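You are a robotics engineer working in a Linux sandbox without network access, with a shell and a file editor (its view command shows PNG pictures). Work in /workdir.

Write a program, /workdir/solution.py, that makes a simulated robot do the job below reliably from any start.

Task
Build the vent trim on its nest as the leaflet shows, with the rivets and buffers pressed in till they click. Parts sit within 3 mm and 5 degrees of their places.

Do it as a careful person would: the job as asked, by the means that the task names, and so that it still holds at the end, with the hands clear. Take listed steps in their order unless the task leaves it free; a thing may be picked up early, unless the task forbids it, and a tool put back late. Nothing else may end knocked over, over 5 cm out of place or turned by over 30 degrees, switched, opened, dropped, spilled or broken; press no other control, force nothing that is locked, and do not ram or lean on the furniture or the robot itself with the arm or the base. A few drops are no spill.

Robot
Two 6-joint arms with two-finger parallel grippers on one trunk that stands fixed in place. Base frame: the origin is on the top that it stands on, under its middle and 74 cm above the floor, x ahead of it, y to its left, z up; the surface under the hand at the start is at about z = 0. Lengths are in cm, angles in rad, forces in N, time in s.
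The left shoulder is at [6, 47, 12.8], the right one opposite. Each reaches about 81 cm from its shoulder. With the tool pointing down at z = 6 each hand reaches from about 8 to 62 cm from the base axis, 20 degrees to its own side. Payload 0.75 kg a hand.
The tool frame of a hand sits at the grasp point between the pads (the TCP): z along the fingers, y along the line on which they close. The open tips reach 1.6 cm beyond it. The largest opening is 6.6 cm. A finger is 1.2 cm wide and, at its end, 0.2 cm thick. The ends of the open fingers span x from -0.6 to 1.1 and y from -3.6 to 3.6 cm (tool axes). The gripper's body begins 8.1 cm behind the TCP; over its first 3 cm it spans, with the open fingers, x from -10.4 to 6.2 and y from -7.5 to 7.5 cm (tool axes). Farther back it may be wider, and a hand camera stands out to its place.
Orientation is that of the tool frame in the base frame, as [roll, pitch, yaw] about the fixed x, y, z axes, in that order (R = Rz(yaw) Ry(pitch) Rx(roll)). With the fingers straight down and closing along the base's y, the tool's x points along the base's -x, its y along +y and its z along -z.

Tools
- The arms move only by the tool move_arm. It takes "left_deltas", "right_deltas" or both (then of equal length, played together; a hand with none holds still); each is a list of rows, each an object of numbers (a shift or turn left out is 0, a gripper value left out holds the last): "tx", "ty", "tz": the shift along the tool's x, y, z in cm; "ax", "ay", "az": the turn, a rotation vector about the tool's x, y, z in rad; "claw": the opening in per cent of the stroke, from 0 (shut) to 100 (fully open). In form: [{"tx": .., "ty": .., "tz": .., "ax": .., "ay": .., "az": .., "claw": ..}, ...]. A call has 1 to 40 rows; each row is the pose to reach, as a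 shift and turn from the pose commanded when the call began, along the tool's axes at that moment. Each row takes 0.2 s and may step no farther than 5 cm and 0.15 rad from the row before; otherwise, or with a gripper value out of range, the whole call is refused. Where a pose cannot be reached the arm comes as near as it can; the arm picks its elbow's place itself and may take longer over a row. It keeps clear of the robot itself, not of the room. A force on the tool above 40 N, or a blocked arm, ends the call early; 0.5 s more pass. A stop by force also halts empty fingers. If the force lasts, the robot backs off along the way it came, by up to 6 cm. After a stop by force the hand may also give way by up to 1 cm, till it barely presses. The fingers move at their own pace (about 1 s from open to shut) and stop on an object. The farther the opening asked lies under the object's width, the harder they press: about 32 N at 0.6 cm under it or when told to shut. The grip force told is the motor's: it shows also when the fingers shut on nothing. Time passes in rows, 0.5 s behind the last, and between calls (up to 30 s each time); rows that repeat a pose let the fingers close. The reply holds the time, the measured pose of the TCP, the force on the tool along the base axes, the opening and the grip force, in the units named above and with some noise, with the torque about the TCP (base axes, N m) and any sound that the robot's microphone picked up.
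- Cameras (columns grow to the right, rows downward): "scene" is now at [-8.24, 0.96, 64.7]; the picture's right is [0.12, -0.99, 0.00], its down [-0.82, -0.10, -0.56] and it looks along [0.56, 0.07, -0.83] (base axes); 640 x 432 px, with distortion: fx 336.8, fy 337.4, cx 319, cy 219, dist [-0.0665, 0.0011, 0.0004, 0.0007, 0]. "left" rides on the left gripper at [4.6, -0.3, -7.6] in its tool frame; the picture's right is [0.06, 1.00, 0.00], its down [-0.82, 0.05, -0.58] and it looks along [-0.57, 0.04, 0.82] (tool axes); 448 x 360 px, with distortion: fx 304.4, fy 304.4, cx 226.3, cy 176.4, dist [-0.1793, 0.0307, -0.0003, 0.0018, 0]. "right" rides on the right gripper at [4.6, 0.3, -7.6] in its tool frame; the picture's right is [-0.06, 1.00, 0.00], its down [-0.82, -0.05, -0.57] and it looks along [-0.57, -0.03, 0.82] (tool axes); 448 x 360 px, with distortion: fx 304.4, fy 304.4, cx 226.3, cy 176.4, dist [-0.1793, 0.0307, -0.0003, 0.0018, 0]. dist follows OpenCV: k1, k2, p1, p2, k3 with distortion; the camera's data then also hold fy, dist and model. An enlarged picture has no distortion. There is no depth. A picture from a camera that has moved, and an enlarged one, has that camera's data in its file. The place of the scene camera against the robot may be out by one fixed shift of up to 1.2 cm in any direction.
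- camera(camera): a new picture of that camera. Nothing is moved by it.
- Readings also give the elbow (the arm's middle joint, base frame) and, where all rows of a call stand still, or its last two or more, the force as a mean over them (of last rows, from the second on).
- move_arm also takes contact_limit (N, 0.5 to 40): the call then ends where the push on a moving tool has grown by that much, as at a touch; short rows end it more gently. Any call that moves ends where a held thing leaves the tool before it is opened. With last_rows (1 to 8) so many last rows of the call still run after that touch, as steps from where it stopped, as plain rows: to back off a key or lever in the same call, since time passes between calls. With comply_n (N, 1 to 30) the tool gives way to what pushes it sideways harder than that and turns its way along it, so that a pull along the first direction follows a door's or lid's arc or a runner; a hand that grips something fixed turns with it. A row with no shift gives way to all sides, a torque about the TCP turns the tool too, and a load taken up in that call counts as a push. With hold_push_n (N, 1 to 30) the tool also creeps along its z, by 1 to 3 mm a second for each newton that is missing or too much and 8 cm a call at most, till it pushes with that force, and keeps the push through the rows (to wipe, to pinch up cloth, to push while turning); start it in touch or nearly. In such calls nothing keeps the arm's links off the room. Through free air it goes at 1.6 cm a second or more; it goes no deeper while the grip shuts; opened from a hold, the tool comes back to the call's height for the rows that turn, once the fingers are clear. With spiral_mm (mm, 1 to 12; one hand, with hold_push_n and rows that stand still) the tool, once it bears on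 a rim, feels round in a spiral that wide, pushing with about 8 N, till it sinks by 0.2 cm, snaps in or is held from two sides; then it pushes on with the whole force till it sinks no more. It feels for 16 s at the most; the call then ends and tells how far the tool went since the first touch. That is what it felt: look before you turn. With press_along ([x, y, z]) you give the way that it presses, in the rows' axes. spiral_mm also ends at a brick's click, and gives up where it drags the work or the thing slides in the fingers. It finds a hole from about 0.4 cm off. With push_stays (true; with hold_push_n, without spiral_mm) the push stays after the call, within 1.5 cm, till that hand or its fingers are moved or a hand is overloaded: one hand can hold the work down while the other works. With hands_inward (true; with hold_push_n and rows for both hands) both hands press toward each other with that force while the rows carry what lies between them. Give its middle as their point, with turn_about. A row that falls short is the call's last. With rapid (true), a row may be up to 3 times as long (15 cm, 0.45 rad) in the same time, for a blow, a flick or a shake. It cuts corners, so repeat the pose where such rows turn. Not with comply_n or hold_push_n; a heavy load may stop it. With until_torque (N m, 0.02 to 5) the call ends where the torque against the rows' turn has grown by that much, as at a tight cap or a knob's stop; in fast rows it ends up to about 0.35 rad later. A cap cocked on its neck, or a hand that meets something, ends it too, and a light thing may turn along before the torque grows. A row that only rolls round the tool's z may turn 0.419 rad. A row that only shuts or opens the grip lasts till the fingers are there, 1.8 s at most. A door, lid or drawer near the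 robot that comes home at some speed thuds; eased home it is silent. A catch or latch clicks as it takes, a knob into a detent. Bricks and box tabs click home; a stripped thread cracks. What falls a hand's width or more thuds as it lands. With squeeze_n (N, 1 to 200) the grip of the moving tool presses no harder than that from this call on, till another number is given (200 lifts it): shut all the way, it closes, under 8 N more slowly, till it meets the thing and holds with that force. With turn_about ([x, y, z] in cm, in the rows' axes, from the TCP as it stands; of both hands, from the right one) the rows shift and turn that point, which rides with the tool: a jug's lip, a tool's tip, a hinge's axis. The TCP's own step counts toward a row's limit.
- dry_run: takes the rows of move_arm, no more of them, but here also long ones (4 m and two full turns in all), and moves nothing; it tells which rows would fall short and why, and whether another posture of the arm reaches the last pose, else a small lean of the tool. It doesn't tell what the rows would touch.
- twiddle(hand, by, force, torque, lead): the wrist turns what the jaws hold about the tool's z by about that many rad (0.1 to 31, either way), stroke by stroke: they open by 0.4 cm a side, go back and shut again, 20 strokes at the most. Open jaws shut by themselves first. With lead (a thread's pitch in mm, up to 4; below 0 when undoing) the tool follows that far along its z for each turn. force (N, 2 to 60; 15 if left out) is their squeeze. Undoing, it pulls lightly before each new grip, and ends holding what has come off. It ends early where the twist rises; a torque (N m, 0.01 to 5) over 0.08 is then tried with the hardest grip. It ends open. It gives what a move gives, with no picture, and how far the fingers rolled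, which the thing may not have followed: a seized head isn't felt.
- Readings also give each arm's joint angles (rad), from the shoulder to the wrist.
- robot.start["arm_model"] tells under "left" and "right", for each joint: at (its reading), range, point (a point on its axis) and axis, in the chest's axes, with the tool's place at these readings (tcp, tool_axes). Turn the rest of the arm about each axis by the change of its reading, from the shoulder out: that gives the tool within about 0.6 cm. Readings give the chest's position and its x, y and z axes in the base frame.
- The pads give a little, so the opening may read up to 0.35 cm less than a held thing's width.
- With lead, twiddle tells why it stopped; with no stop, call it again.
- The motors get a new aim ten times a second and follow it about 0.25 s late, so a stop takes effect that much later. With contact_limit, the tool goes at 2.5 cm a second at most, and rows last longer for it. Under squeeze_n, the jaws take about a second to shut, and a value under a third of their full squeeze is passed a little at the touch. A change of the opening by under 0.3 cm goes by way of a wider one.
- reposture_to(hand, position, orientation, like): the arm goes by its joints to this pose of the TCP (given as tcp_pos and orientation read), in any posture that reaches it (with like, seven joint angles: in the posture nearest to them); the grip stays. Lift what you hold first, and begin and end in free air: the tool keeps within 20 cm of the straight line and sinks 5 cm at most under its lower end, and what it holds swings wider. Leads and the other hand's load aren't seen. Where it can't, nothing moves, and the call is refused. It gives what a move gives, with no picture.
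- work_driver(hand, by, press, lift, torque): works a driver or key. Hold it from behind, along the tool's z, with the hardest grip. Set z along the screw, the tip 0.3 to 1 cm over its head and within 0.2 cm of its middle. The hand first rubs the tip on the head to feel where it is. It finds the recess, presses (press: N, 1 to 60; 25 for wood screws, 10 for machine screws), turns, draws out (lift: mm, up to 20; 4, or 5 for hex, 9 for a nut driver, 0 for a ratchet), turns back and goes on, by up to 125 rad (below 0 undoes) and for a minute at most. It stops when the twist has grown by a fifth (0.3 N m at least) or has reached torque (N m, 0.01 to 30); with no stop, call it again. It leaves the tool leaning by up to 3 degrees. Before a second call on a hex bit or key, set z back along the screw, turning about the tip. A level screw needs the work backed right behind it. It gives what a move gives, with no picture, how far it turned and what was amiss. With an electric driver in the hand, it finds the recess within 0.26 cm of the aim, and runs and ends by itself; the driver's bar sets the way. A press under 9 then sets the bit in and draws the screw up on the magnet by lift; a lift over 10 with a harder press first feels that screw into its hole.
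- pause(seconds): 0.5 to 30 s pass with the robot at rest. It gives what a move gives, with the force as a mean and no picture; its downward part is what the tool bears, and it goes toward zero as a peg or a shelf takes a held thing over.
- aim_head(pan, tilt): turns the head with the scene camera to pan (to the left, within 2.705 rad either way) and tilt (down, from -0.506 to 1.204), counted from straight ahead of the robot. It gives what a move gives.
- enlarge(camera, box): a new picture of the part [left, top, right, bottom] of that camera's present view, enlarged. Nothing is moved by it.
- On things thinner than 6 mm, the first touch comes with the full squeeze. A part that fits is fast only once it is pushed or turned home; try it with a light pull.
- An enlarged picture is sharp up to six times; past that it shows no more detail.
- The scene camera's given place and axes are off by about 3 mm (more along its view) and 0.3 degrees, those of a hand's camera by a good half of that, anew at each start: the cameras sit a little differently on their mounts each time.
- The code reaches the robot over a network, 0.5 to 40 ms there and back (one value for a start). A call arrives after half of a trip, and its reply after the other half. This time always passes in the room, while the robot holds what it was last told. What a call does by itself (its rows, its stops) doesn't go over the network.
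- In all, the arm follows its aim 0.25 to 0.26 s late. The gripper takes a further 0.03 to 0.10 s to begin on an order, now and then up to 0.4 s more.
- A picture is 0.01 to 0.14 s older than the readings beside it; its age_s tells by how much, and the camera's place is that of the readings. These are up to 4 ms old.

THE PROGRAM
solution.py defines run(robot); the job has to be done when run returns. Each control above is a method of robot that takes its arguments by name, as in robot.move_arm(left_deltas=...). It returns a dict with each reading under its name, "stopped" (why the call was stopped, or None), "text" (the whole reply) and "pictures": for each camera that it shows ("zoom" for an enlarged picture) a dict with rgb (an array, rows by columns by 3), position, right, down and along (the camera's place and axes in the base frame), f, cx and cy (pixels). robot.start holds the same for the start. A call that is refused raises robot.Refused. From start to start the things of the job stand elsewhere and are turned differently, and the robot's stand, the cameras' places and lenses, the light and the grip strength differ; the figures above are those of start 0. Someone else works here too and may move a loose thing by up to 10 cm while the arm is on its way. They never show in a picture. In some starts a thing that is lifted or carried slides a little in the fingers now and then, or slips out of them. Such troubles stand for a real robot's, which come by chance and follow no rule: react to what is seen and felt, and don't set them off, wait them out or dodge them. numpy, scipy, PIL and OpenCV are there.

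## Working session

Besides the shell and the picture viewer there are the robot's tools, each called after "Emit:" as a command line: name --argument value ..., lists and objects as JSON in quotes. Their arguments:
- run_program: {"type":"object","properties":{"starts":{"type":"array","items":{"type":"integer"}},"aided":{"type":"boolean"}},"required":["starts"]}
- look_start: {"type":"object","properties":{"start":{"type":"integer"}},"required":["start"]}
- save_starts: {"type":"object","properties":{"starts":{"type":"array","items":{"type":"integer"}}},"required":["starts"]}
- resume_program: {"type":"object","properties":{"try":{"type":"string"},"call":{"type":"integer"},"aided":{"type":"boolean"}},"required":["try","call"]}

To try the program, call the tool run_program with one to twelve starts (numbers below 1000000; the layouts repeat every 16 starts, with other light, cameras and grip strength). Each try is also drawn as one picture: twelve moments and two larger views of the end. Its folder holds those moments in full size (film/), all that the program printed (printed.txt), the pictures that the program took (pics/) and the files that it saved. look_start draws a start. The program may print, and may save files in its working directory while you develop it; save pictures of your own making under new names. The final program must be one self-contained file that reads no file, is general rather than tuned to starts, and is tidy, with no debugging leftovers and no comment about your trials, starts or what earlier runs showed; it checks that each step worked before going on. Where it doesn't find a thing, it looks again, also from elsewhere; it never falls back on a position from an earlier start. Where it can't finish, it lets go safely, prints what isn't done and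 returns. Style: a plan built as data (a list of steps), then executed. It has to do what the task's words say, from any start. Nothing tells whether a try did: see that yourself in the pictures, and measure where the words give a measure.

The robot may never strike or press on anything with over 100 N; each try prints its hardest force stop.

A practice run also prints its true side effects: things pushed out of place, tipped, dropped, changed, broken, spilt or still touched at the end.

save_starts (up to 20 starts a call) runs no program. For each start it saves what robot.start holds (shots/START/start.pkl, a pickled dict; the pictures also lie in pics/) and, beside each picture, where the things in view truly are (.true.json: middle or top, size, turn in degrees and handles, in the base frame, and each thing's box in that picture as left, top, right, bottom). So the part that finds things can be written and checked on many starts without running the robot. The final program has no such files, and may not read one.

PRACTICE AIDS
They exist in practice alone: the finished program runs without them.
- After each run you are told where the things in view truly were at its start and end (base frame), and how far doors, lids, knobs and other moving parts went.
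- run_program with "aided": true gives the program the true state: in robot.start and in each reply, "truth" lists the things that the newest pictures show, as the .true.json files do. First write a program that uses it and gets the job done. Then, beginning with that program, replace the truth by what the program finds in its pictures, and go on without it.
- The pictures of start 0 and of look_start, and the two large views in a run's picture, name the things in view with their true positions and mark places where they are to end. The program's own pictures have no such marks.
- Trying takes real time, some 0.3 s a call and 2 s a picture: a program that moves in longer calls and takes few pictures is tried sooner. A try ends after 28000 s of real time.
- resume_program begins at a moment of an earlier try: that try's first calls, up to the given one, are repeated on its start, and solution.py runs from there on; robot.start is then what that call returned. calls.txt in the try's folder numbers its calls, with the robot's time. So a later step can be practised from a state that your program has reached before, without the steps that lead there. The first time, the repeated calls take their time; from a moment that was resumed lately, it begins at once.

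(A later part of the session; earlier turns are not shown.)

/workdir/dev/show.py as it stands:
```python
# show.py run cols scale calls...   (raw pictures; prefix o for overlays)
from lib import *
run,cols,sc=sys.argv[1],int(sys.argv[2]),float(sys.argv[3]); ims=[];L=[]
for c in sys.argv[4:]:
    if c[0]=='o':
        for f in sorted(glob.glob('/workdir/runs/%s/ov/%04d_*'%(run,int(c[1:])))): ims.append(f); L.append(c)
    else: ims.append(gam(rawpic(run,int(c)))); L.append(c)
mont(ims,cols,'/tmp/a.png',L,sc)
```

Emit:
run_program --starts '[94,88,96,97,98,100,106,111]' --aided true

```text
start 94: the program ran to its end; ended at 2114 s after 1315 calls; force stops 0; side effects: none; picture: runs/023_start94/film.png
truly, at the start (base frame, cm): trim carrier middle [5.0, 24.8, 0.9], turned 160.0 degrees; red rim middle [57.9, 29.7, 0.6], turned -85.0 degrees; closing bar middle [13.9, -1.6, 0.6], turned -89.0 degrees; short vane middle [48.5, -12.2, 0.8], turned 0.0 degrees; long vane middle [47.2, -37.0, 0.8], turned -167.0 degrees; long vane middle [4.2, -16.4, 0.8], turned -110.0 degrees; short vane middle [23.8, -46.9, 0.8], turned 35.0 degrees; push rivet middle [14.8, -21.0, 0.5], turned 157.0 degrees; push rivet middle [40.6, -52.7, 0.5], turned -96.0 degrees; push rivet middle [15.3, -38.6, 0.5], turned 78.0 degrees; push rivet middle [21.3, -33.2, 0.5], turned -168.0 degrees; push rivet middle [32.7, -21.6, 1.4], turned 34.0 degrees; push rivet middle [44.4, -4.9, 0.5], turned 144.0 degrees; rubber buffer middle [59.4, -42.6, 1.2], turned 112.0 degrees; rubber buffer middle [34.6, -47.5, 1.2], turned 97.0 degrees; rivet holder middle [37.0, -34.0, 0.8], turned -90.0 degrees
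truly, at the end (base frame, cm): trim carrier middle [32.2, -4.0, 2.1], turned -90.0 degrees; red rim middle [31.0, -4.0, 3.0], turned -90.0 degrees; closing bar middle [36.1, -4.0, 3.0], turned 90.0 degrees; short vane middle [31.4, 2.0, 2.5], turned -90.0 degrees; long vane middle [30.9, -2.0, 2.5], turned -90.0 degrees; long vane middle [31.0, -6.0, 2.5], turned -90.0 degrees; short vane middle [31.5, -10.0, 2.5], turned -90.0 degrees; push rivet middle [35.4, -14.3, 2.8], turned -139.0 degrees; push rivet middle [36.0, -8.0, 2.8], turned 176.0 degrees; push rivet middle [25.8, 0.0, 2.8], turned 110.0 degrees; push rivet middle [25.8, -8.0, 2.8], turned 77.0 degrees; push rivet middle [36.0, 0.0, 2.8], turned 48.0 degrees; push rivet middle [35.4, 6.3, 2.8], turned -17.0 degrees; rubber buffer middle [38.6, 2.0, 2.5], turned 45.0 degrees; rubber buffer middle [38.6, -10.0, 2.5], turned -6.0 degrees; rivet holder middle [37.0, -34.0, 0.8], turned -90.0 degrees

start 88: the program ran to its end; ended at 1057 s after 752 calls; force stops 0; side effects: none; picture: runs/023_start88/film.png
truly, at the start (base frame, cm): trim carrier middle [15.9, 30.0, 0.9], turned -166.0 degrees; red rim middle [41.6, 19.4, 0.6], turned -100.0 degrees; closing bar middle [23.7, -14.0, 0.6], turned -101.0 degrees; short vane middle [46.0, -25.3, 0.8], turned 80.0 degrees; long vane middle [23.3, -53.0, 0.8], turned 75.0 degrees; long vane middle [8.7, -21.9, 0.8], turned -87.0 degrees; short vane middle [15.0, -5.1, 0.8], turned -143.0 degrees; push rivet middle [53.6, -41.4, 0.5], turned -19.0 degrees; push rivet middle [35.4, -28.7, 0.5], turned 21.0 degrees; push rivet middle [25.0, -32.3, 0.5], turned -116.0 degrees; push rivet middle [33.1, -47.5, 0.5], turned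 -39.0 degrees; push rivet middle [49.6, -17.0, 0.5], turned 127.0 degrees; push rivet middle [23.2, -39.3, 0.5], turned -5.0 degrees; rubber buffer middle [44.1, -57.7, 1.2], turned -84.0 degrees; rubber buffer middle [39.3, -53.7, 0.7], turned 173.0 degrees; rivet holder middle [43.6, -39.6, 0.8], turned -92.0 degrees
truly, at the end (base frame, cm): trim carrier middle [37.2, -9.0, 2.1], turned -90.0 degrees; red rim middle [35.9, -9.0, 3.0], turned -90.0 degrees; closing bar middle [41.0, -9.0, 3.0], turned 90.0 degrees; short vane middle [36.4, -15.0, 2.5], turned -90.0 degrees; long vane middle [35.9, -10.9, 2.5], turned -90.0 degrees; long vane middle [35.9, -7.0, 2.5], turned 90.0 degrees; short vane middle [36.4, -3.0, 2.5], turned -90.0 degrees; push rivet middle [40.4, -19.3, 2.8], turned -156.0 degrees; push rivet middle [30.8, -13.0, 2.8], turned 93.0 degrees; push rivet middle [30.8, -5.0, 2.8], turned 96.0 degrees; push rivet middle [40.4, 1.3, 2.8], turned -145.0 degrees; push rivet middle [41.0, -13.0, 2.8], turned -156.0 degrees; push rivet middle [41.0, -5.0, 2.8], turned -156.0 degrees; rubber buffer middle [43.6, -15.0, 2.5], turned 3.0 degrees; rubber buffer middle [43.6, -3.0, 2.5], turned 177.0 degrees; rivet holder middle [43.6, -39.6, 0.8], turned -92.0 degrees

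start 96: the program ran to its end; ended at 1684 s after 1109 calls; force stops 0; side effects: none; picture: runs/023_start96/film.png
truly, at the start (base frame, cm): trim carrier middle [26.3, 42.0, 0.9], turned 85.0 degrees; red rim middle [55.7, 39.4, 0.6], turned 116.0 degrees; closing bar middle [16.7, 15.0, 0.6], turned -178.0 degrees; short vane middle [34.8, -36.9, 0.8], turned 5.0 degrees; long vane middle [57.1, -32.1, 0.8], turned 144.0 degrees; long vane middle [15.4, -24.3, 0.8], turned 123.0 degrees; short vane middle [14.0, -6.3, 0.8], turned 114.0 degrees; push rivet middle [24.5, -18.6, 0.5], turned 179.0 degrees; push rivet middle [34.3, -19.0, 0.5], turned -125.0 degrees; push rivet middle [27.8, -31.3, 0.5], turned -48.0 degrees; push rivet middle [31.0, -23.5, 0.5], turned 47.0 degrees; push rivet middle [45.2, -16.2, 0.5], turned 43.0 degrees; push rivet middle [22.5, 1.3, 0.5], turned 91.0 degrees; rubber buffer middle [20.5, -37.5, 1.2], turned 62.0 degrees; rubber buffer middle [32.4, -28.9, 1.2], turned -20.0 degrees; rivet holder middle [42.0, -29.0, 0.8], turned -90.0 degrees
truly, at the end (base frame, cm): trim carrier middle [37.2, 1.0, 2.1], turned -90.0 degrees; red rim middle [35.9, 1.0, 3.0], turned -90.0 degrees; closing bar middle [41.0, 1.0, 3.0], turned -90.0 degrees; short vane middle [36.5, -4.9, 2.5], turned 90.0 degrees; long vane middle [35.9, 3.0, 2.5], turned 90.0 degrees; long vane middle [35.9, -1.0, 2.5], turned -90.0 degrees; short vane middle [36.4, 7.1, 2.5], turned -90.0 degrees; push rivet middle [40.4, -9.3, 2.8], turned -175.0 degrees; push rivet middle [30.8, -3.0, 2.8], turned -157.0 degrees; push rivet middle [41.0, -3.0, 2.8], turned -153.0 degrees; push rivet middle [40.4, 11.3, 2.8], turned -168.0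 degrees; push rivet middle [41.0, 5.0, 2.8], turned -143.0 degrees; push rivet middle [30.8, 5.0, 2.8], turned 75.0 degrees; rubber buffer middle [43.6, 7.0, 2.5], turned 168.0 degrees; rubber buffer middle [43.6, -5.0, 2.5], turned 29.0 degrees; rivet holder middle [42.0, -29.0, 0.8], turned -90.0 degrees

start 97: the program ran to its end; ended at 418 s after 218 calls; force stops 0; side effects: none; picture: runs/023_start97/film.png
truly, at the start (base frame, cm): trim carrier middle [25.5, 36.6, 0.9], turned 112.0 degrees; red rim middle [50.7, 27.8, 0.6], turned -108.0 degrees; closing bar middle [16.9, 10.4, 0.6], turned 37.0 degrees; short vane middle [12.0, -2.8, 0.8], turned 172.0 degrees; long vane middle [52.1, -42.6, 0.8], turned -96.0 degrees; long vane middle [11.6, -23.6, 0.8], turned 102.0 degrees; short vane middle [7.4, -30.5, 0.8], turned 105.0 degrees; push rivet middle [25.9, -20.5, 0.5], turned -84.0 degrees; push rivet middle [22.9, -12.1, 0.5], turned -162.0 degrees; push rivet middle [32.4, -25.0, 0.5], turned -166.0 degrees; push rivet middle [42.6, -21.7, 0.5], turned 175.0 degrees; push rivet middle [51.2, 8.1, 0.5], turned -154.0 degrees; push rivet middle [30.9, -33.4, 0.5], turned 134.0 degrees; rubber buffer middle [31.4, -38.3, 1.2], turned -82.0 degrees; rubber buffer middle [37.4, -40.5, 1.2], turned -30.0 degrees; rivet holder middle [46.3, -25.3, 0.8], turned -106.0 degrees
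truly, at the end (base frame, cm): trim carrier middle [37.2, 1.0, 2.1], turned -90.0 degrees; red rim middle [50.7, 27.8, 0.6], turned -108.0 degrees; closing bar middle [16.9, 10.4, 0.6], turned 37.0 degrees; short vane middle [12.0, -2.8, 0.8], turned 172.0 degrees; long vane middle [35.9, 3.1, 2.5], turned 90.0 degrees; long vane middle [32.9, -2.3, 3.0], turned -123.0 degrees; short vane middle [7.4, -30.5, 0.8], turned 105.0 degrees; push rivet middle [25.9, -20.5, 0.5], turned -84.0 degrees; push rivet middle [22.9, -12.1, 0.5], turned -162.0 degrees; push rivet middle [32.4, -25.0, 0.5], turned -166.0 degrees; push rivet middle [42.6, -21.7, 0.5], turned 175.0 degrees; push rivet middle [51.2, 8.1, 0.5], turned -154.0 degrees; push rivet middle [30.9, -33.4, 0.5], turned 134.0 degrees; rubber buffer middle [31.4, -38.3, 1.2], turned -82.0 degrees; rubber buffer middle [37.4, -40.5, 1.2], turned -30.0 degrees; rivet holder middle [46.3, -25.3, 0.8], turned -106.0 degrees

start 98: the program ran to its end; ended at 1148 s after 807 calls; force stops 0; side effects: none; picture: runs/023_start98/film.png
truly, at the start (base frame, cm): trim carrier middle [16.4, 26.0, 0.9], turned 28.0 degrees; closing bar middle [11.1, 0.2, 0.6], turned -92.0 degrees; short vane middle [21.4, -14.1, 0.8], turned -108.0 degrees; long vane middle [25.9, -31.7, 0.8], turned 89.0 degrees; long vane middle [50.3, -35.5, 0.8], turned 30.0 degrees; short vane middle [22.4, -40.5, 0.8], turned 121.0 degrees; push rivet middle [23.5, -24.3, 0.5], turned 169.0 degrees; push rivet middle [45.6, -17.8, 0.5], turned -168.0 degrees; push rivet middle [13.0, -25.8, 0.5], turned -34.0 degrees; push rivet middle [47.0, -27.5, 0.5], turned -108.0 degrees; push rivet middle [46.9, -2.3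, 0.5], turned 6.0 degrees; push rivet middle [36.5, -37.2, 0.5], turned -71.0 degrees; rubber buffer middle [42.9, -5.2, 1.2], turned -137.0 degrees; rubber buffer middle [38.8, -13.6, 0.7], turned 179.0 degrees; rivet holder middle [37.0, -24.0, 0.8], turned -90.0 degrees; leaflet middle [60.7, 6.5, 13.3], turned -90.0 degrees
truly, at the end (base frame, cm): trim carrier middle [32.2, 6.0, 2.1], turned -90.0 degrees; red rim middle [30.9, 6.0, 3.0], turned -90.0 degrees; closing bar middle [36.0, 6.0, 3.0], turned -90.0 degrees; short vane middle [31.3, 12.0, 2.5], turned -90.0 degrees; long vane middle [30.9, 8.0, 2.5], turned -90.0 degrees; long vane middle [30.9, 4.0, 2.5], turned 90.0 degrees; short vane middle [31.4, 0.0, 2.5], turned -90.0 degrees; push rivet middle [35.4, -4.3, 2.8], turned -176.0 degrees; push rivet middle [25.8, 10.0, 2.8], turned 129.0 degrees; push rivet middle [36.0, 10.0, 2.8], turned -137.0 degrees; push rivet middle [25.8, 2.0, 2.8], turned 108.0 degrees; push rivet middle [35.4, 16.3, 2.8], turned 125.0 degrees; push rivet middle [36.0, 2.0, 2.8], turned -174.0 degrees; rubber buffer middle [38.6, 0.0, 2.5], turned -127.0 degrees; rubber buffer middle [38.6, 12.0, 2.5], turned 5.0 degrees; rivet holder middle [37.0, -24.0, 0.8], turned -90.0 degrees

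start 100: the program ran to its end; ended at 1201 s after 833 calls; force stops 0; side effects: none; picture: runs/023_start100/film.png
truly, at the start (base frame, cm): trim carrier middle [17.0, 28.2, 0.9], turned 161.0 degrees; red rim middle [43.5, 44.7, 0.6], turned 108.0 degrees; closing bar middle [18.0, -9.1, 0.6], turned -76.0 degrees; short vane middle [26.6, -32.5, 0.8], turned -96.0 degrees; long vane middle [13.2, -29.5, 0.8], turned 77.0 degrees; long vane middle [32.7, -49.0, 0.8], turned 68.0 degrees; short vane middle [61.0, -30.7, 0.8], turned -164.0 degrees; push rivet middle [29.7, -21.0, 0.5], turned -81.0 degrees; push rivet middle [18.0, -36.4, 0.5], turned -65.0 degrees; push rivet middle [17.1, -21.2, 0.5], turned 11.0 degrees; push rivet middle [34.6, -26.1, 0.5], turned 168.0 degrees; push rivet middle [48.6, -10.1, 0.5], turned -2.0 degrees; push rivet middle [49.6, 8.2, 0.5], turned 70.0 degrees; rubber buffer middle [49.9, -15.2, 1.2], turned -33.0 degrees; rubber buffer middle [53.7, -20.2, 1.2], turned -13.0 degrees; rivet holder middle [42.0, -29.0, 0.8], turned -90.0 degrees
truly, at the end (base frame, cm): trim carrier middle [37.2, 1.0, 2.1], turned -90.0 degrees; red rim middle [35.9, 1.0, 3.0], turned -90.0 degrees; closing bar middle [40.9, 1.0, 3.0], turned 90.0 degrees; short vane middle [36.4, 7.0, 2.5], turned 90.0 degrees; long vane middle [35.9, -1.0, 2.5], turned -90.0 degrees; long vane middle [35.8, 3.0, 2.5], turned -90.0 degrees; short vane middle [36.4, -5.0, 2.5], turned 90.0 degrees; push rivet middle [30.8, 5.0, 2.8], turned 94.0 degrees; push rivet middle [41.0, -3.0, 2.8], turned -154.0 degrees; push rivet middle [40.4, 11.3, 2.8], turned -168.0 degrees; push rivet middle [40.4, -9.3, 2.8], turned -154.0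 degrees; push rivet middle [30.8, -3.0, 2.8], turned 62.0 degrees; push rivet middle [41.0, 5.0, 2.8], turned 4.0 degrees; rubber buffer middle [43.6, -5.0, 2.5], turned -13.0 degrees; rubber buffer middle [43.6, 7.0, 2.5], turned 83.0 degrees; rivet holder middle [42.0, -29.0, 0.8], turned -90.0 degrees

start 106: the program ran to its end; ended at 1098 s after 766 calls; force stops 0; side effects: none; picture: runs/023_start106/film.png
truly, at the start (base frame, cm): trim carrier middle [18.7, 31.1, 0.9], turned -5.0 degrees; red rim middle [45.1, 36.1, 0.6], turned -81.0 degrees; closing bar middle [13.8, 6.3, 0.6], turned -45.0 degrees; short vane middle [33.6, -37.2, 0.8], turned 175.0 degrees; long vane middle [50.5, -45.4, 0.8], turned 124.0 degrees; long vane middle [30.9, -24.3, 0.8], turned -115.0 degrees; short vane middle [26.1, -44.6, 0.8], turned 63.0 degrees; push rivet middle [28.8, -33.1, 0.5], turned -127.0 degrees; push rivet middle [43.8, -16.0, 0.5], turned 115.0 degrees; push rivet middle [50.3, -6.3, 0.5], turned -144.0 degrees; push rivet middle [18.8, -15.0, 0.5], turned -37.0 degrees; push rivet middle [29.7, -18.4, 0.5], turned 114.0 degrees; rubber buffer middle [51.6, 0.7, 0.7], turned -93.0 degrees; rubber buffer middle [60.6, -27.5, 1.2], turned 142.0 degrees; rivet holder middle [42.0, -29.0, 0.8], turned -90.0 degrees
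truly, at the end (base frame, cm): trim carrier middle [37.2, 1.0, 2.1], turned -90.0 degrees; red rim middle [35.9, 1.0, 3.0], turned -90.0 degrees; closing bar middle [41.0, 1.0, 3.0], turned 90.0 degrees; short vane middle [36.4, 7.0, 2.5], turned -90.0 degrees; long vane middle [35.9, -1.0, 2.5], turned -90.0 degrees; long vane middle [35.9, 3.0, 2.5], turned 90.0 degrees; short vane middle [36.4, -5.0, 2.5], turned -90.0 degrees; push rivet middle [30.8, 5.0, 2.8], turned 104.0 degrees; push rivet middle [30.8, -3.0, 2.8], turned -177.0 degrees; push rivet middle [40.4, 11.3, 2.8], turned 116.0 degrees; push rivet middle [41.0, -3.0, 2.8], turned -154.0 degrees; push rivet middle [41.0, 5.0, 2.8], turned -176.0 degrees; push rivet middle [40.4, -9.3, 2.8], turned -154.0 degrees; rubber buffer middle [43.6, 7.0, 2.5], turned -108.0 degrees; rubber buffer middle [43.6, -5.0, 2.5], turned 80.0 degrees; rivet holder middle [42.0, -29.0, 0.8], turned -90.0 degrees

start 111: the program ran to its end; ended at 1201 s after 909 calls; force stops 0; side effects: none; picture: runs/023_start111/film.png
truly, at the start (base frame, cm): trim carrier middle [17.0, 19.6, 0.9], turned 76.0 degrees; red rim middle [41.2, 23.5, 0.6], turned -99.0 degrees; closing bar middle [15.5, -9.8, 0.6], turned -23.0 degrees; short vane middle [51.1, -13.8, 0.8], turned -175.0 degrees; long vane middle [60.4, -42.4, 0.8], turned 82.0 degrees; long vane middle [46.9, -59.4, 0.8], turned -70.0 degrees; short vane middle [26.2, -28.1, 0.8], turned 63.0 degrees; push rivet middle [27.1, -2.1, 1.1], turned -54.0 degrees; push rivet middle [36.9, -52.9, 0.5], turned 39.0 degrees; push rivet middle [31.1, -42.3, 0.5], turned 133.0 degrees; push rivet middle [9.5, -23.3, 0.5], turned 65.0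 degrees; push rivet middle [33.8, -28.6, 0.5], turned 76.0 degrees; push rivet middle [19.3, -56.7, 0.5], turned 126.0 degrees; rubber buffer middle [11.9, -31.1, 1.2], turned -83.0 degrees; rubber buffer middle [52.0, -48.6, 1.2], turned -166.0 degrees; rivet holder middle [42.0, -39.0, 0.8], turned -90.0 degrees
truly, at the end (base frame, cm): trim carrier middle [37.2, -9.0, 2.1], turned -90.0 degrees; red rim middle [35.9, -9.1, 3.0], turned -90.0 degrees; closing bar middle [41.0, -9.1, 3.0], turned 90.0 degrees; short vane middle [36.4, -15.0, 2.5], turned 90.0 degrees; long vane middle [35.9, -11.0, 2.5], turned 90.0 degrees; long vane middle [35.9, -7.1, 2.5], turned 90.0 degrees; short vane middle [36.4, -3.0, 2.5], turned -90.0 degrees; push rivet middle [41.0, -13.1, 2.8], turned 74.0 degrees; push rivet middle [40.4, -19.4, 2.8], turned 97.0 degrees; push rivet middle [30.8, -13.0, 2.8], turned 86.0 degrees; push rivet middle [40.4, 1.2, 2.8], turned -154.0 degrees; push rivet middle [30.8, -5.0, 2.8], turned 100.0 degrees; push rivet middle [41.0, -5.1, 2.8], turned 129.0 degrees; rubber buffer middle [43.6, -3.1, 2.5], turned 126.0 degrees; rubber buffer middle [43.6, -15.1, 2.5], turned -106.0 degrees; rivet holder middle [42.0, -39.0, 0.8], turned -90.0 degrees
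```

```bash
cd /workdir/runs; for s in 97 94 96; do echo "=== $s"; grep -E 'INJECT|ADOPT|NOTHING|TROUBLE|STEP FAILED|== plan.*VIA|== overview' 023_start$s/out.txt | awk -F'[][ ]' '$2>150' | grep -v 'injected drop' | cut -c1-150 | uniq -s 16 | head -40; done; for s in 88 98 100 106 111; do echo "== $s"; grep -E 'TROUBLE|NOTHING|VIA' 023_start$s/out.txt | cut -c1-130; done
```

```text
=== 97
[179 297/505] INJECT long vane 0.77
[186 308/582]   ADOPT long vane ['r', 's'] 0.58 [32.96 -2.88  2.97] tilt 170.2 yaw 157.6 | err [ 0.05 -0.43 -0.76] tilt 13
[216 384/670] TROUBLE no hand can bring the long vane to its place
[216 384/704] STEP FAILED long vane in a middle pocket
=== 94
[369 572/935] TROUBLE the closing bar is not where it should be
[374 579/944]   ADOPT closing bar ['r', 's'] 0.87 [ 8.32 -0.49 -0.  ] tilt 0.0 yaw -6.0 | err [-0.68  0.01 -0.07] tilt 0
[544 793/1223] == plan rivet cost 2.5 right w 1.4 lean -11 at [44.02 -4.1   0.68] tilt 77.3 yaw 56.7 VIA [16.35 -3.39  0.7 ] tilt 90.0 yaw 60.0
[609 888/1343] == plan rivet cost 4.8 right w 0.6 lean -48 at [ 32.06 -21.5    0.7 ] tilt 180.0 yaw 98.3 VIA [ 28.61 -24.35   0.7 ] tilt 90.0 yaw -30.
[674 989/1455] == overview
[714 995/1522]   ADOPT buffer ['s'] 0.64 [ 60.15 -43.06   0.75] tilt 90.0 yaw 150.7 | err [ 0.7  -0.44 -0.45] tilt 0
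[722 1030/1549]   MAKE_OUT buffer [ 60.15 -43.06   0.  ] 2.0 NOTHING
[769 1078/1630]   MAKE_OUT rivet [35.13 -7.35  1.2 ] 4.5 NOTHING
[773 1095/1658]   MAKE_OUT rivet [35.09 -0.35  1.2 ] 4.5 NOTHING
[777 1113/1692]   MAKE_OUT rivet [27.09 -0.39  1.2 ] 4.5 NOTHING
[781 1133/1729]   MAKE_OUT rivet [27.13 -7.39  1.2 ] 4.5 NOTHING
[787 1160/1767]   ADOPT rivet ['l', 's'] 0.59 [33.57  6.13  5.19] tilt 45.0 yaw 149.9 | err [-1.4  -0.41  1.9 ] tilt 0
[793 1181/1782] TROUBLE the rivet is not where it should be
[797 1185/1799]   MAKE_OUT rivet [34.75  6.2   1.2 ] 4.0 NOTHING
[801 1200/1836]   MAKE_OUT rivet [34.75  6.2   1.2 ] 9.0 NOTHING
[801 1200/1836] == overview
[879 1283/1973]   ADOPT rivet ['l', 's'] 0.57 [33.56  6.11  5.19] tilt 45.0 yaw 149.9 | err [-1.41 -0.44  1.9 ] tilt 0
[885 1305/1996] TROUBLE the rivet is not where it should be
[889 1309/2012]   ADOPT rivet ['l', 's'] 0.59 [32.99  6.03  5.95] tilt 46.1 yaw 150.5 | err [-1.97 -0.51  2.66] tilt 0
[895 1326/2030] TROUBLE the rivet is not where it should be
[899 1330/2046]   ADOPT rivet ['l', 's'] 0.59 [33.09  6.03  5.95] tilt 46.2 yaw 150.2 | err [-1.88 -0.52  2.66] tilt 0
[905 1349/2063] TROUBLE the rivet is not where it should be
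[909 1354/2085]   MAKE_OUT rivet [34.8   6.04  1.2 ] 4.0 NOTHING
[913 1372/2122]   MAKE_OUT rivet [34.8   6.04  1.2 ] 9.0 NOTHING
[913 1372/2122] == overview
[991 1459/2271]   ADOPT rivet ['l', 's'] 0.59 [33.62  6.08  5.19] tilt 45.0 yaw 149.9 | err [-1.35 -0.47  1.9 ] tilt 0
[997 1488/2290] TROUBLE the rivet is not where it should be
[1001 1493/2307]   ADOPT rivet ['l', 's'] 0.58 [33.41  6.04  5.43] tilt 47.0 yaw 150.3 | err [-1.55 -0.52  2.15] tilt 0
[1007 1512/2322] TROUBLE the rivet is not where it should be
[1011 1516/2344]   ADOPT rivet ['l', 's'] 0.65 [33.11  6.06  5.82] tilt 41.1 yaw 168.3 | err [-1.84 -0.34  2.49] tilt 0
[1017 1539/2362] TROUBLE the rivet is not where it should be
[1021 1543/2382]   MAKE_OUT rivet [34.84  6.17  1.2 ] 4.0 NOTHING
[1025 1560/2419]   ADOPT rivet ['l', 's'] 0.64 [32.88  6.    6.11] tilt 41.2 yaw 168.2 | err [-2.07 -0.39  2.78] tilt 0
[1031 1590/2444] TROUBLE the rivet is not where it should be
[1037 1601/2474]   MAKE_OUT rivet [31.77  2.49  1.2 ] 4.0 NOTHING
[1041 1624/2516]   MAKE_OUT rivet [31.77  2.49  1.2 ] 9.0 NOTHING
[1041 1624/2516] == overview
[1122 1730/2712]   MAKE_OUT rivet [35.03 -0.45  1.2 ] 4.5 NOTHING
[1128 1761/2755]   ADOPT rivet ['l', 's'] 0.61 [33.    6.02  5.91] tilt 37.6 yaw 169.0 | err [-1.98 -0.36  2.56] tilt 0
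[1132 1784/2774] TROUBLE the rivet is not where it should be
=== 96
[175 289/507] INJECT long vane 0.35
[182 297/524]   ADOPT long vane ['r', 's'] 0.74 [ 21.97 -15.27   0.  ] tilt 0.0 yaw 172.2 | err [-0.43 -0.07 -0.06] tilt 0
[194 317/540] INJECT long vane 0.84
[201 327/623]   ADOPT long vane ['r', 's'] 0.59 [35.1   2.79  2.34] tilt 28.5 yaw 82.7 | err [-0.55  0.04 -0.01] tilt 31
[221 388/675] TROUBLE the long vane is not to be seen in the fingers
[234 410/700] TROUBLE the long vane is not where it should be
[241 424/737]   ADOPT long vane ['r', 's'] 0.75 [19.48  4.52  0.78] tilt 89.3 yaw -60.1 | err [-0.55 -0.02  0.09] tilt 90
[311 558/905] TROUBLE the long vane does not go into its seat
[384 655/1022] == plan long vane cost 11.7 left w 1.5 lean 0 at [19.49  4.52  0.78] tilt 89.3 yaw -60.1 VIA [16.19  8.33  0.4 ] tilt 37.0 yaw -120.0
[565 932/1321] INJECT rim 0.51
[572 942/1332]   ADOPT rim ['l', 's'] 0.77 [43.53 25.98 -0.  ] tilt 0.0 yaw 4.5 | err [-0.47 -0.02 -0.07] tilt 0
[585 961/1345] INJECT rim 0.18
[592 971/1366]   ADOPT rim ['l', 's'] 0.79 [34.48 23.93 -0.06] tilt 0.5 yaw 5.8 | err [-0.52  0.03 -0.13] tilt 0
[640 1042/1436] INJECT closing bar 0.94
[647 1052/1450]   ADOPT closing bar ['l', 's'] 0.78 [40.53  1.02  2.41] tilt 1.8 yaw 0.1 | err [-0.49  0.02 -0.06] tilt 0
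[662 1074/1469] INJECT closing bar 0.62
[671 1089/1512]   ADOPT closing bar ['r', 's'] 0.75 [40.51  1.02  2.42] tilt 0.7 yaw -179.7 | err [-0.49  0.02 -0.05] tilt 0
[946 1466/2125] == plan rivet cost 2.3 right w 1.4 lean 7 at [ 26.81 -31.77   0.68] tilt 77.3 yaw -140.3 VIA [ 32.61 -20.35   0.7 ] tilt 90.0 yaw -30.
== 88
[596 861/1256] == plan rivet cost 2.3 right w 1.4 lean -7 at [ 50.06 -16.06   0.68] tilt 77.4 yaw 34.6 VIA [ 36.  -27.3   0.7] til
== 98
[619 898/1287] == plan rivet cost 2.3 right w 1.4 lean 7 at [ 36.3  -37.74   0.68] tilt 77.3 yaw -158.1 VIA [ 27.65 -19.39   0.7 ]
[735 1050/1464] == plan buffer cost 2.6 right w 1.5 lean -2 at [ 39.15 -13.89   0.75] tilt 90.0 yaw 89.4 VIA [15.96 -0.02  0.75] t
== 100
[454 686/1050] TROUBLE the rivet is not where it should be
[602 901/1312] == plan rivet cost 2.4 left w 1.4 lean -11 at [50.76  7.02  0.68] tilt 77.4 yaw -22.7 VIA [39.65 19.39  0.7 ] tilt 
[674 998/1420] == plan rivet cost 2.5 right w 1.4 lean 11 at [ 17.79 -37.41   0.68] tilt 77.3 yaw -157.2 VIA [ 31.65 -19.39   0.7 
== 106
[133 233/445] TROUBLE the carrier is not where it should be
[601 882/1278] == plan rivet cost 3.8 left w 1.4 lean -28 at [49.51 -5.04  0.64] tilt 75.9 yaw 125.6 VIA [19.39 -7.65  0.7 ] tilt 
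== 111
[577 798/1218] TROUBLE stopped in row 9 (right hand): the held thing left the tool; the commanded pose is now the measured one
[582 802/1227]   MAKE_OUT rivet [ 28.24 -36.12   0.  ] 4.0 NOTHING
[586 809/1242]   MAKE_OUT rivet [ 28.24 -36.12   0.  ] 9.0 NOTHING
[770 979/1554]   MAKE_OUT rivet [ 40.31 -12.64   1.2 ] 4.5 NOTHING
[774 1000/1587]   MAKE_OUT rivet [ 32.31 -12.64   1.2 ] 4.5 NOTHING
```

```bash
cd /workdir/runs; grep -E 'patch|ADOPT r|MAKE_OUT r|TROUBLE|== (comb|overview|scan)' 023_start94/out.txt | awk -F'[][ ]' '($2>60 && $2<150) || ($2>670 && $2<770)' | cut -c1-125 | head -70;  grep -E 'patch|ADOPT|TROUBLE|== plan|== (comb|overview|scan)' 023_start94/out.txt | awk -F'[][ ]' '$2>1132' | cut -c1-155 | head -30
```

```text
[74 142/191] == scan
[84 142/201]   ADOPT rivet ['s'] 0.67 [44.03 -4.11  0.68] tilt 77.4 yaw 56.2 | err [-0.75  0.22  0.03] tilt 77
[84 142/201]   patch [44.33 -5.86] w 44.9 ['rivet']
[85 142/204]   patch [ 51.62 -12.6 ] w 36.9 []
[86 142/211]   ADOPT rivet ['s'] 0.71 [ 32.06 -21.49   0.7 ] tilt 180.0 yaw 88.3 | err [-0.64  0.11 -0.  ] tilt 180
[86 142/214]   patch [ 32.72 -21.65] w 30.7 ['rivet']
[87 142/221]   ADOPT rivet ['s'] 0.74 [ 14.51 -20.38   0.68] tilt 77.4 yaw 63.9 | err [-0.59  0.01  0.03] tilt 77
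[87 142/223]   patch [ 14.5  -20.42] w 26.3 ['rivet']
[88 142/228]   ADOPT rivet ['s'] 0.74 [ 15.45 -38.72   0.68] tilt 77.4 yaw -16.0 | err [-0.51  0.07  0.03] tilt 77
[88 142/229]   patch [ 15.12 -38.6 ] w 18.7 ['rivet']
[89 142/235]   ADOPT rivet ['s'] 0.69 [ 20.57 -32.43   0.68] tilt 77.4 yaw 102.5 | err [-0.58  0.1   0.03] tilt 77
[89 142/238]   patch [ 20.69 -32.55] w 16.0 ['rivet']
[90 142/255]   patch [ 59.46 -42.23] w 14.7 ['buffer', 'buffer']
[91 142/265]   patch [ 34.55 -47.65] w 12.7 ['buffer']
[92 142/271]   patch [ 39.65 -52.26] w 12.2 []
[93 142/275]   patch [50.57  8.81] w 11.5 []
[94 142/278]   patch [11.78 14.81] w 11.3 []
[95 142/283]   patch [ 0.31 37.31] w 10.1 []
[96 142/286]   patch [44.6  56.77] w 6.1 []
[97 142/290]   patch [64.24 13.72] w 5.9 []
[98 142/293]   patch [24.23 39.68] w 5.7 []
[99 142/297]   patch [ 55.98 -59.83] w 5.6 []
[100 142/300]   patch [  0.93 -37.02] w 5.2 []
[101 142/304]   patch [44.73 32.59] w 5.0 []
[102 142/308]   patch [ 44.6  -54.99] w 5.0 []
[103 142/310]   patch [20.53 -4.28] w 4.3 []
[104 142/313]   patch [66.53 41.5 ] w 4.0 []
[105 142/316]   patch [  1.73 -29.73] w 3.8 []
[106 142/321]   patch [56.8  24.67] w 3.6 []
[107 142/323]   patch [  0.66 -22.42] w 3.6 []
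[108 142/325]   patch [ 56.51 -33.03] w 3.3 []
[109 142/331]   patch [ 8.87 21.73] w 3.3 []
[110 142/335]   patch [ 50.19 -24.08] w 3.2 []
[111 142/339]   patch [43.73 41.59] w 3.1 []
[112 142/343]   patch [70.59 37.81] w 3.0 []
[113 142/346]   patch [34.84 53.6 ] w 2.7 []
[129 215/432]   ADOPT rivet ['r', 's'] 0.78 [ 20.53 -32.4    0.68] tilt 77.4 yaw 105.1 | err [-0.6   0.14  0.03] tilt 77
[129 215/432]   MAKE_OUT rivet [ 20.52 -32.41   0.  ] 2.0 found
[133 224/444]   ADOPT rivet ['r', 's'] 0.76 [ 15.39 -38.72   0.68] tilt 77.4 yaw -16.4 | err [-0.57  0.08  0.03] tilt 77
[133 224/444]   MAKE_OUT rivet [ 15.39 -38.68   0.  ] 2.0 found
[137 232/459]   ADOPT rivet ['r', 's'] 0.79 [ 32.02 -21.49   0.7 ] tilt 180.0 yaw 97.6 | err [-0.68  0.11 -0.  ] tilt 180
[137 232/459]   MAKE_OUT rivet [ 32.01 -21.47   0.  ] 2.0 found
[141 241/472]   ADOPT rivet ['r', 's'] 0.75 [43.99 -4.1   0.68] tilt 77.3 yaw 56.6 | err [-0.79  0.23  0.03] tilt 77
[141 241/472]   MAKE_OUT rivet [43.98 -4.1   0.  ] 2.0 found
[145 250/484]   ADOPT rivet ['r', 's'] 0.82 [ 14.45 -20.36   0.68] tilt 77.3 yaw 64.7 | err [-0.64  0.03  0.03] tilt 77
[145 250/484]   MAKE_OUT rivet [ 14.46 -20.36   0.  ] 2.0 found
[674 989/1455] == overview
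[679 995/1460] == scan
[689 995/1468]   patch [ 51.63 -12.8 ] w 37.0 []
[690 995/1471]   patch [ 39.71 -52.24] w 11.7 []
[691 995/1473]   patch [50.58  8.87] w 11.6 []
[692 995/1475]   patch [44.63 -7.98] w 11.2 []
[693 995/1477]   patch [11.88 14.58] w 9.6 []
[694 995/1480]   patch [23.16 40.31] w 9.1 []
[695 995/1483]   patch [ 0.33 37.29] w 9.0 []
[696 995/1485]   patch [64.05 13.69] w 5.9 []
[697 995/1487]   patch [  0.91 -37.  ] w 5.2 []
[698 995/1489]   patch [44.67 32.64] w 5.0 []
[699 995/1491]   patch [44.47 56.55] w 4.7 []
[700 995/1493]   patch [ 50.1  -24.77] w 4.6 []
[701 995/1495]   patch [  0.58 -22.39] w 4.2 []
[702 995/1498]   patch [43.38 41.79] w 4.2 []
[703 995/1500]   patch [34.07 51.3 ] w 4.1 []
[704 995/1502]   patch [ 40.22 -22.28] w 4.1 []
[705 995/1504]   patch [ 55.73 -59.82] w 4.0 []
[706 995/1506]   patch [66.31 41.61] w 3.8 []
[707 995/1508]   patch [56.43 24.66] w 3.7 []
[708 995/1510]   patch [53.97 51.8 ] w 3.3 []
[709 995/1512]   patch [ 56.49 -33.04] w 3.3 []
[710 995/1514]   patch [55.72 21.65] w 3.2 []
[1140 1810/2843]   ADOPT rivet ['l', 's'] 0.61 [33.01  6.03  5.91] tilt 37.6 yaw 170.2 | err [-1.97 -0.35  2.56] tilt 0
[1140 1810/2844] == plan rivet cost 2.8 left w 1.4 lean -18 at [33.01  6.03  5.91] tilt 37.6 yaw 170.2 
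[1144 1842/2866] TROUBLE the rivet is not where it should be
[1148 1848/2886]   ADOPT rivet ['l', 's'] 0.62 [33.    6.02  5.91] tilt 37.6 yaw 170.2 | err [-1.98 -0.35  2.56] tilt 0
[1152 1866/2927]   ADOPT rivet ['l', 's'] 0.62 [33.01  6.03  5.91] tilt 37.6 yaw 171.5 | err [-1.97 -0.33  2.56] tilt 0
[1152 1866/2927] == overview
[1158 1897/2943] == scan
[1168 1897/2953]   patch [ 51.58 -12.95] w 37.3 []
[1169 1897/2955]   patch [50.53  8.42] w 13.3 []
[1170 1897/2958]   patch [ 0.1  37.38] w 12.3 []
[1171 1897/2961]   ADOPT rivet ['s'] 0.56 [ 39.39 -52.54   0.68] tilt 77.4 yaw 177.5 | err [-0.53  0.13  0.03] tilt 77
[1171 1897/2963]   patch [ 39.6  -52.33] w 12.2 ['rivet']
[1175 1912/2972]   ADOPT rivet ['r', 's'] 0.76 [ 39.39 -52.59   0.68] tilt 77.3 yaw 177.2 | err [-0.53  0.08  0.02] tilt 77
[1175 1912/2973] == plan rivet cost 2.0 right w 1.4 lean 21 at [ 39.39 -52.59   0.68] tilt 77.3 yaw 177.2 
[1226 1992/3061] == plan buffer cost 0.7 right w 1.5 lean -28 at [ 34.11 -47.44   1.1 ] tilt 0.2 yaw 14.1 
[1268 2047/3128] == plan buffer cost 0.8 right w 1.5 lean -28 at [ 58.85 -42.42   1.1 ] tilt 0.1 yaw 13.1 
```

```bash
cd /workdir/runs; grep -E 'patch.*\[.r|ADOPT|TROUBLE|== plan|== (comb|overview)' 023_start111/out.txt | awk -F'[][ ]' '$2>560' | cut -c1-155 | head -20; cd ../dev; python3 show.py 023_start94 4 .75 92 690 85 93 94 95 786 787
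```

```text
[577 798/1218] TROUBLE stopped in row 9 (right hand): the held thing left the tool; the commanded pose is now the measured one
[586 809/1242] == overview
[602 822/1259]   ADOPT rivet ['s'] 0.84 [ 22.81 -48.54   0.68] tilt 77.4 yaw 47.7 | err [-0.45 -0.14  0.03] tilt 77
[602 822/1260]   patch [ 22.44 -48.65] w 18.2 ['rivet']
[634 861/1335]   ADOPT rivet ['r', 's'] 0.80 [ 22.8  -48.54   0.68] tilt 77.3 yaw 49.5 | err [-0.44 -0.16  0.03] tilt 77
[645 861/1346] == plan rivet cost 0.9 right w 1.4 lean 21 at [ 22.8  -48.54   0.68] tilt 77.3 yaw 49.5 
[692 920/1416] == overview
[747 926/1505] == comb
[756 963/1514] == comb
[778 1018/1609]   ADOPT rivet ['r', 's'] 0.74 [27.02 -2.31  1.71] tilt 46.2 yaw -7.5 | err [-0.58 -0.15  0.12] tilt 42
[778 1018/1609] == plan rivet cost 0.6 right w 1.4 lean 2 at [27.02 -2.31  1.71] tilt 46.2 yaw -7.5 
[824 1087/1734] == plan buffer cost 0.7 right w 1.5 lean -28 at [ 51.55 -48.79   1.1 ] tilt 0.1 yaw 13.8 
[865 1139/1830] == plan buffer cost 0.9 right w 1.5 lean -28 at [ 11.44 -31.29   1.1 ] tilt 0.0 yaw 12.5 
```

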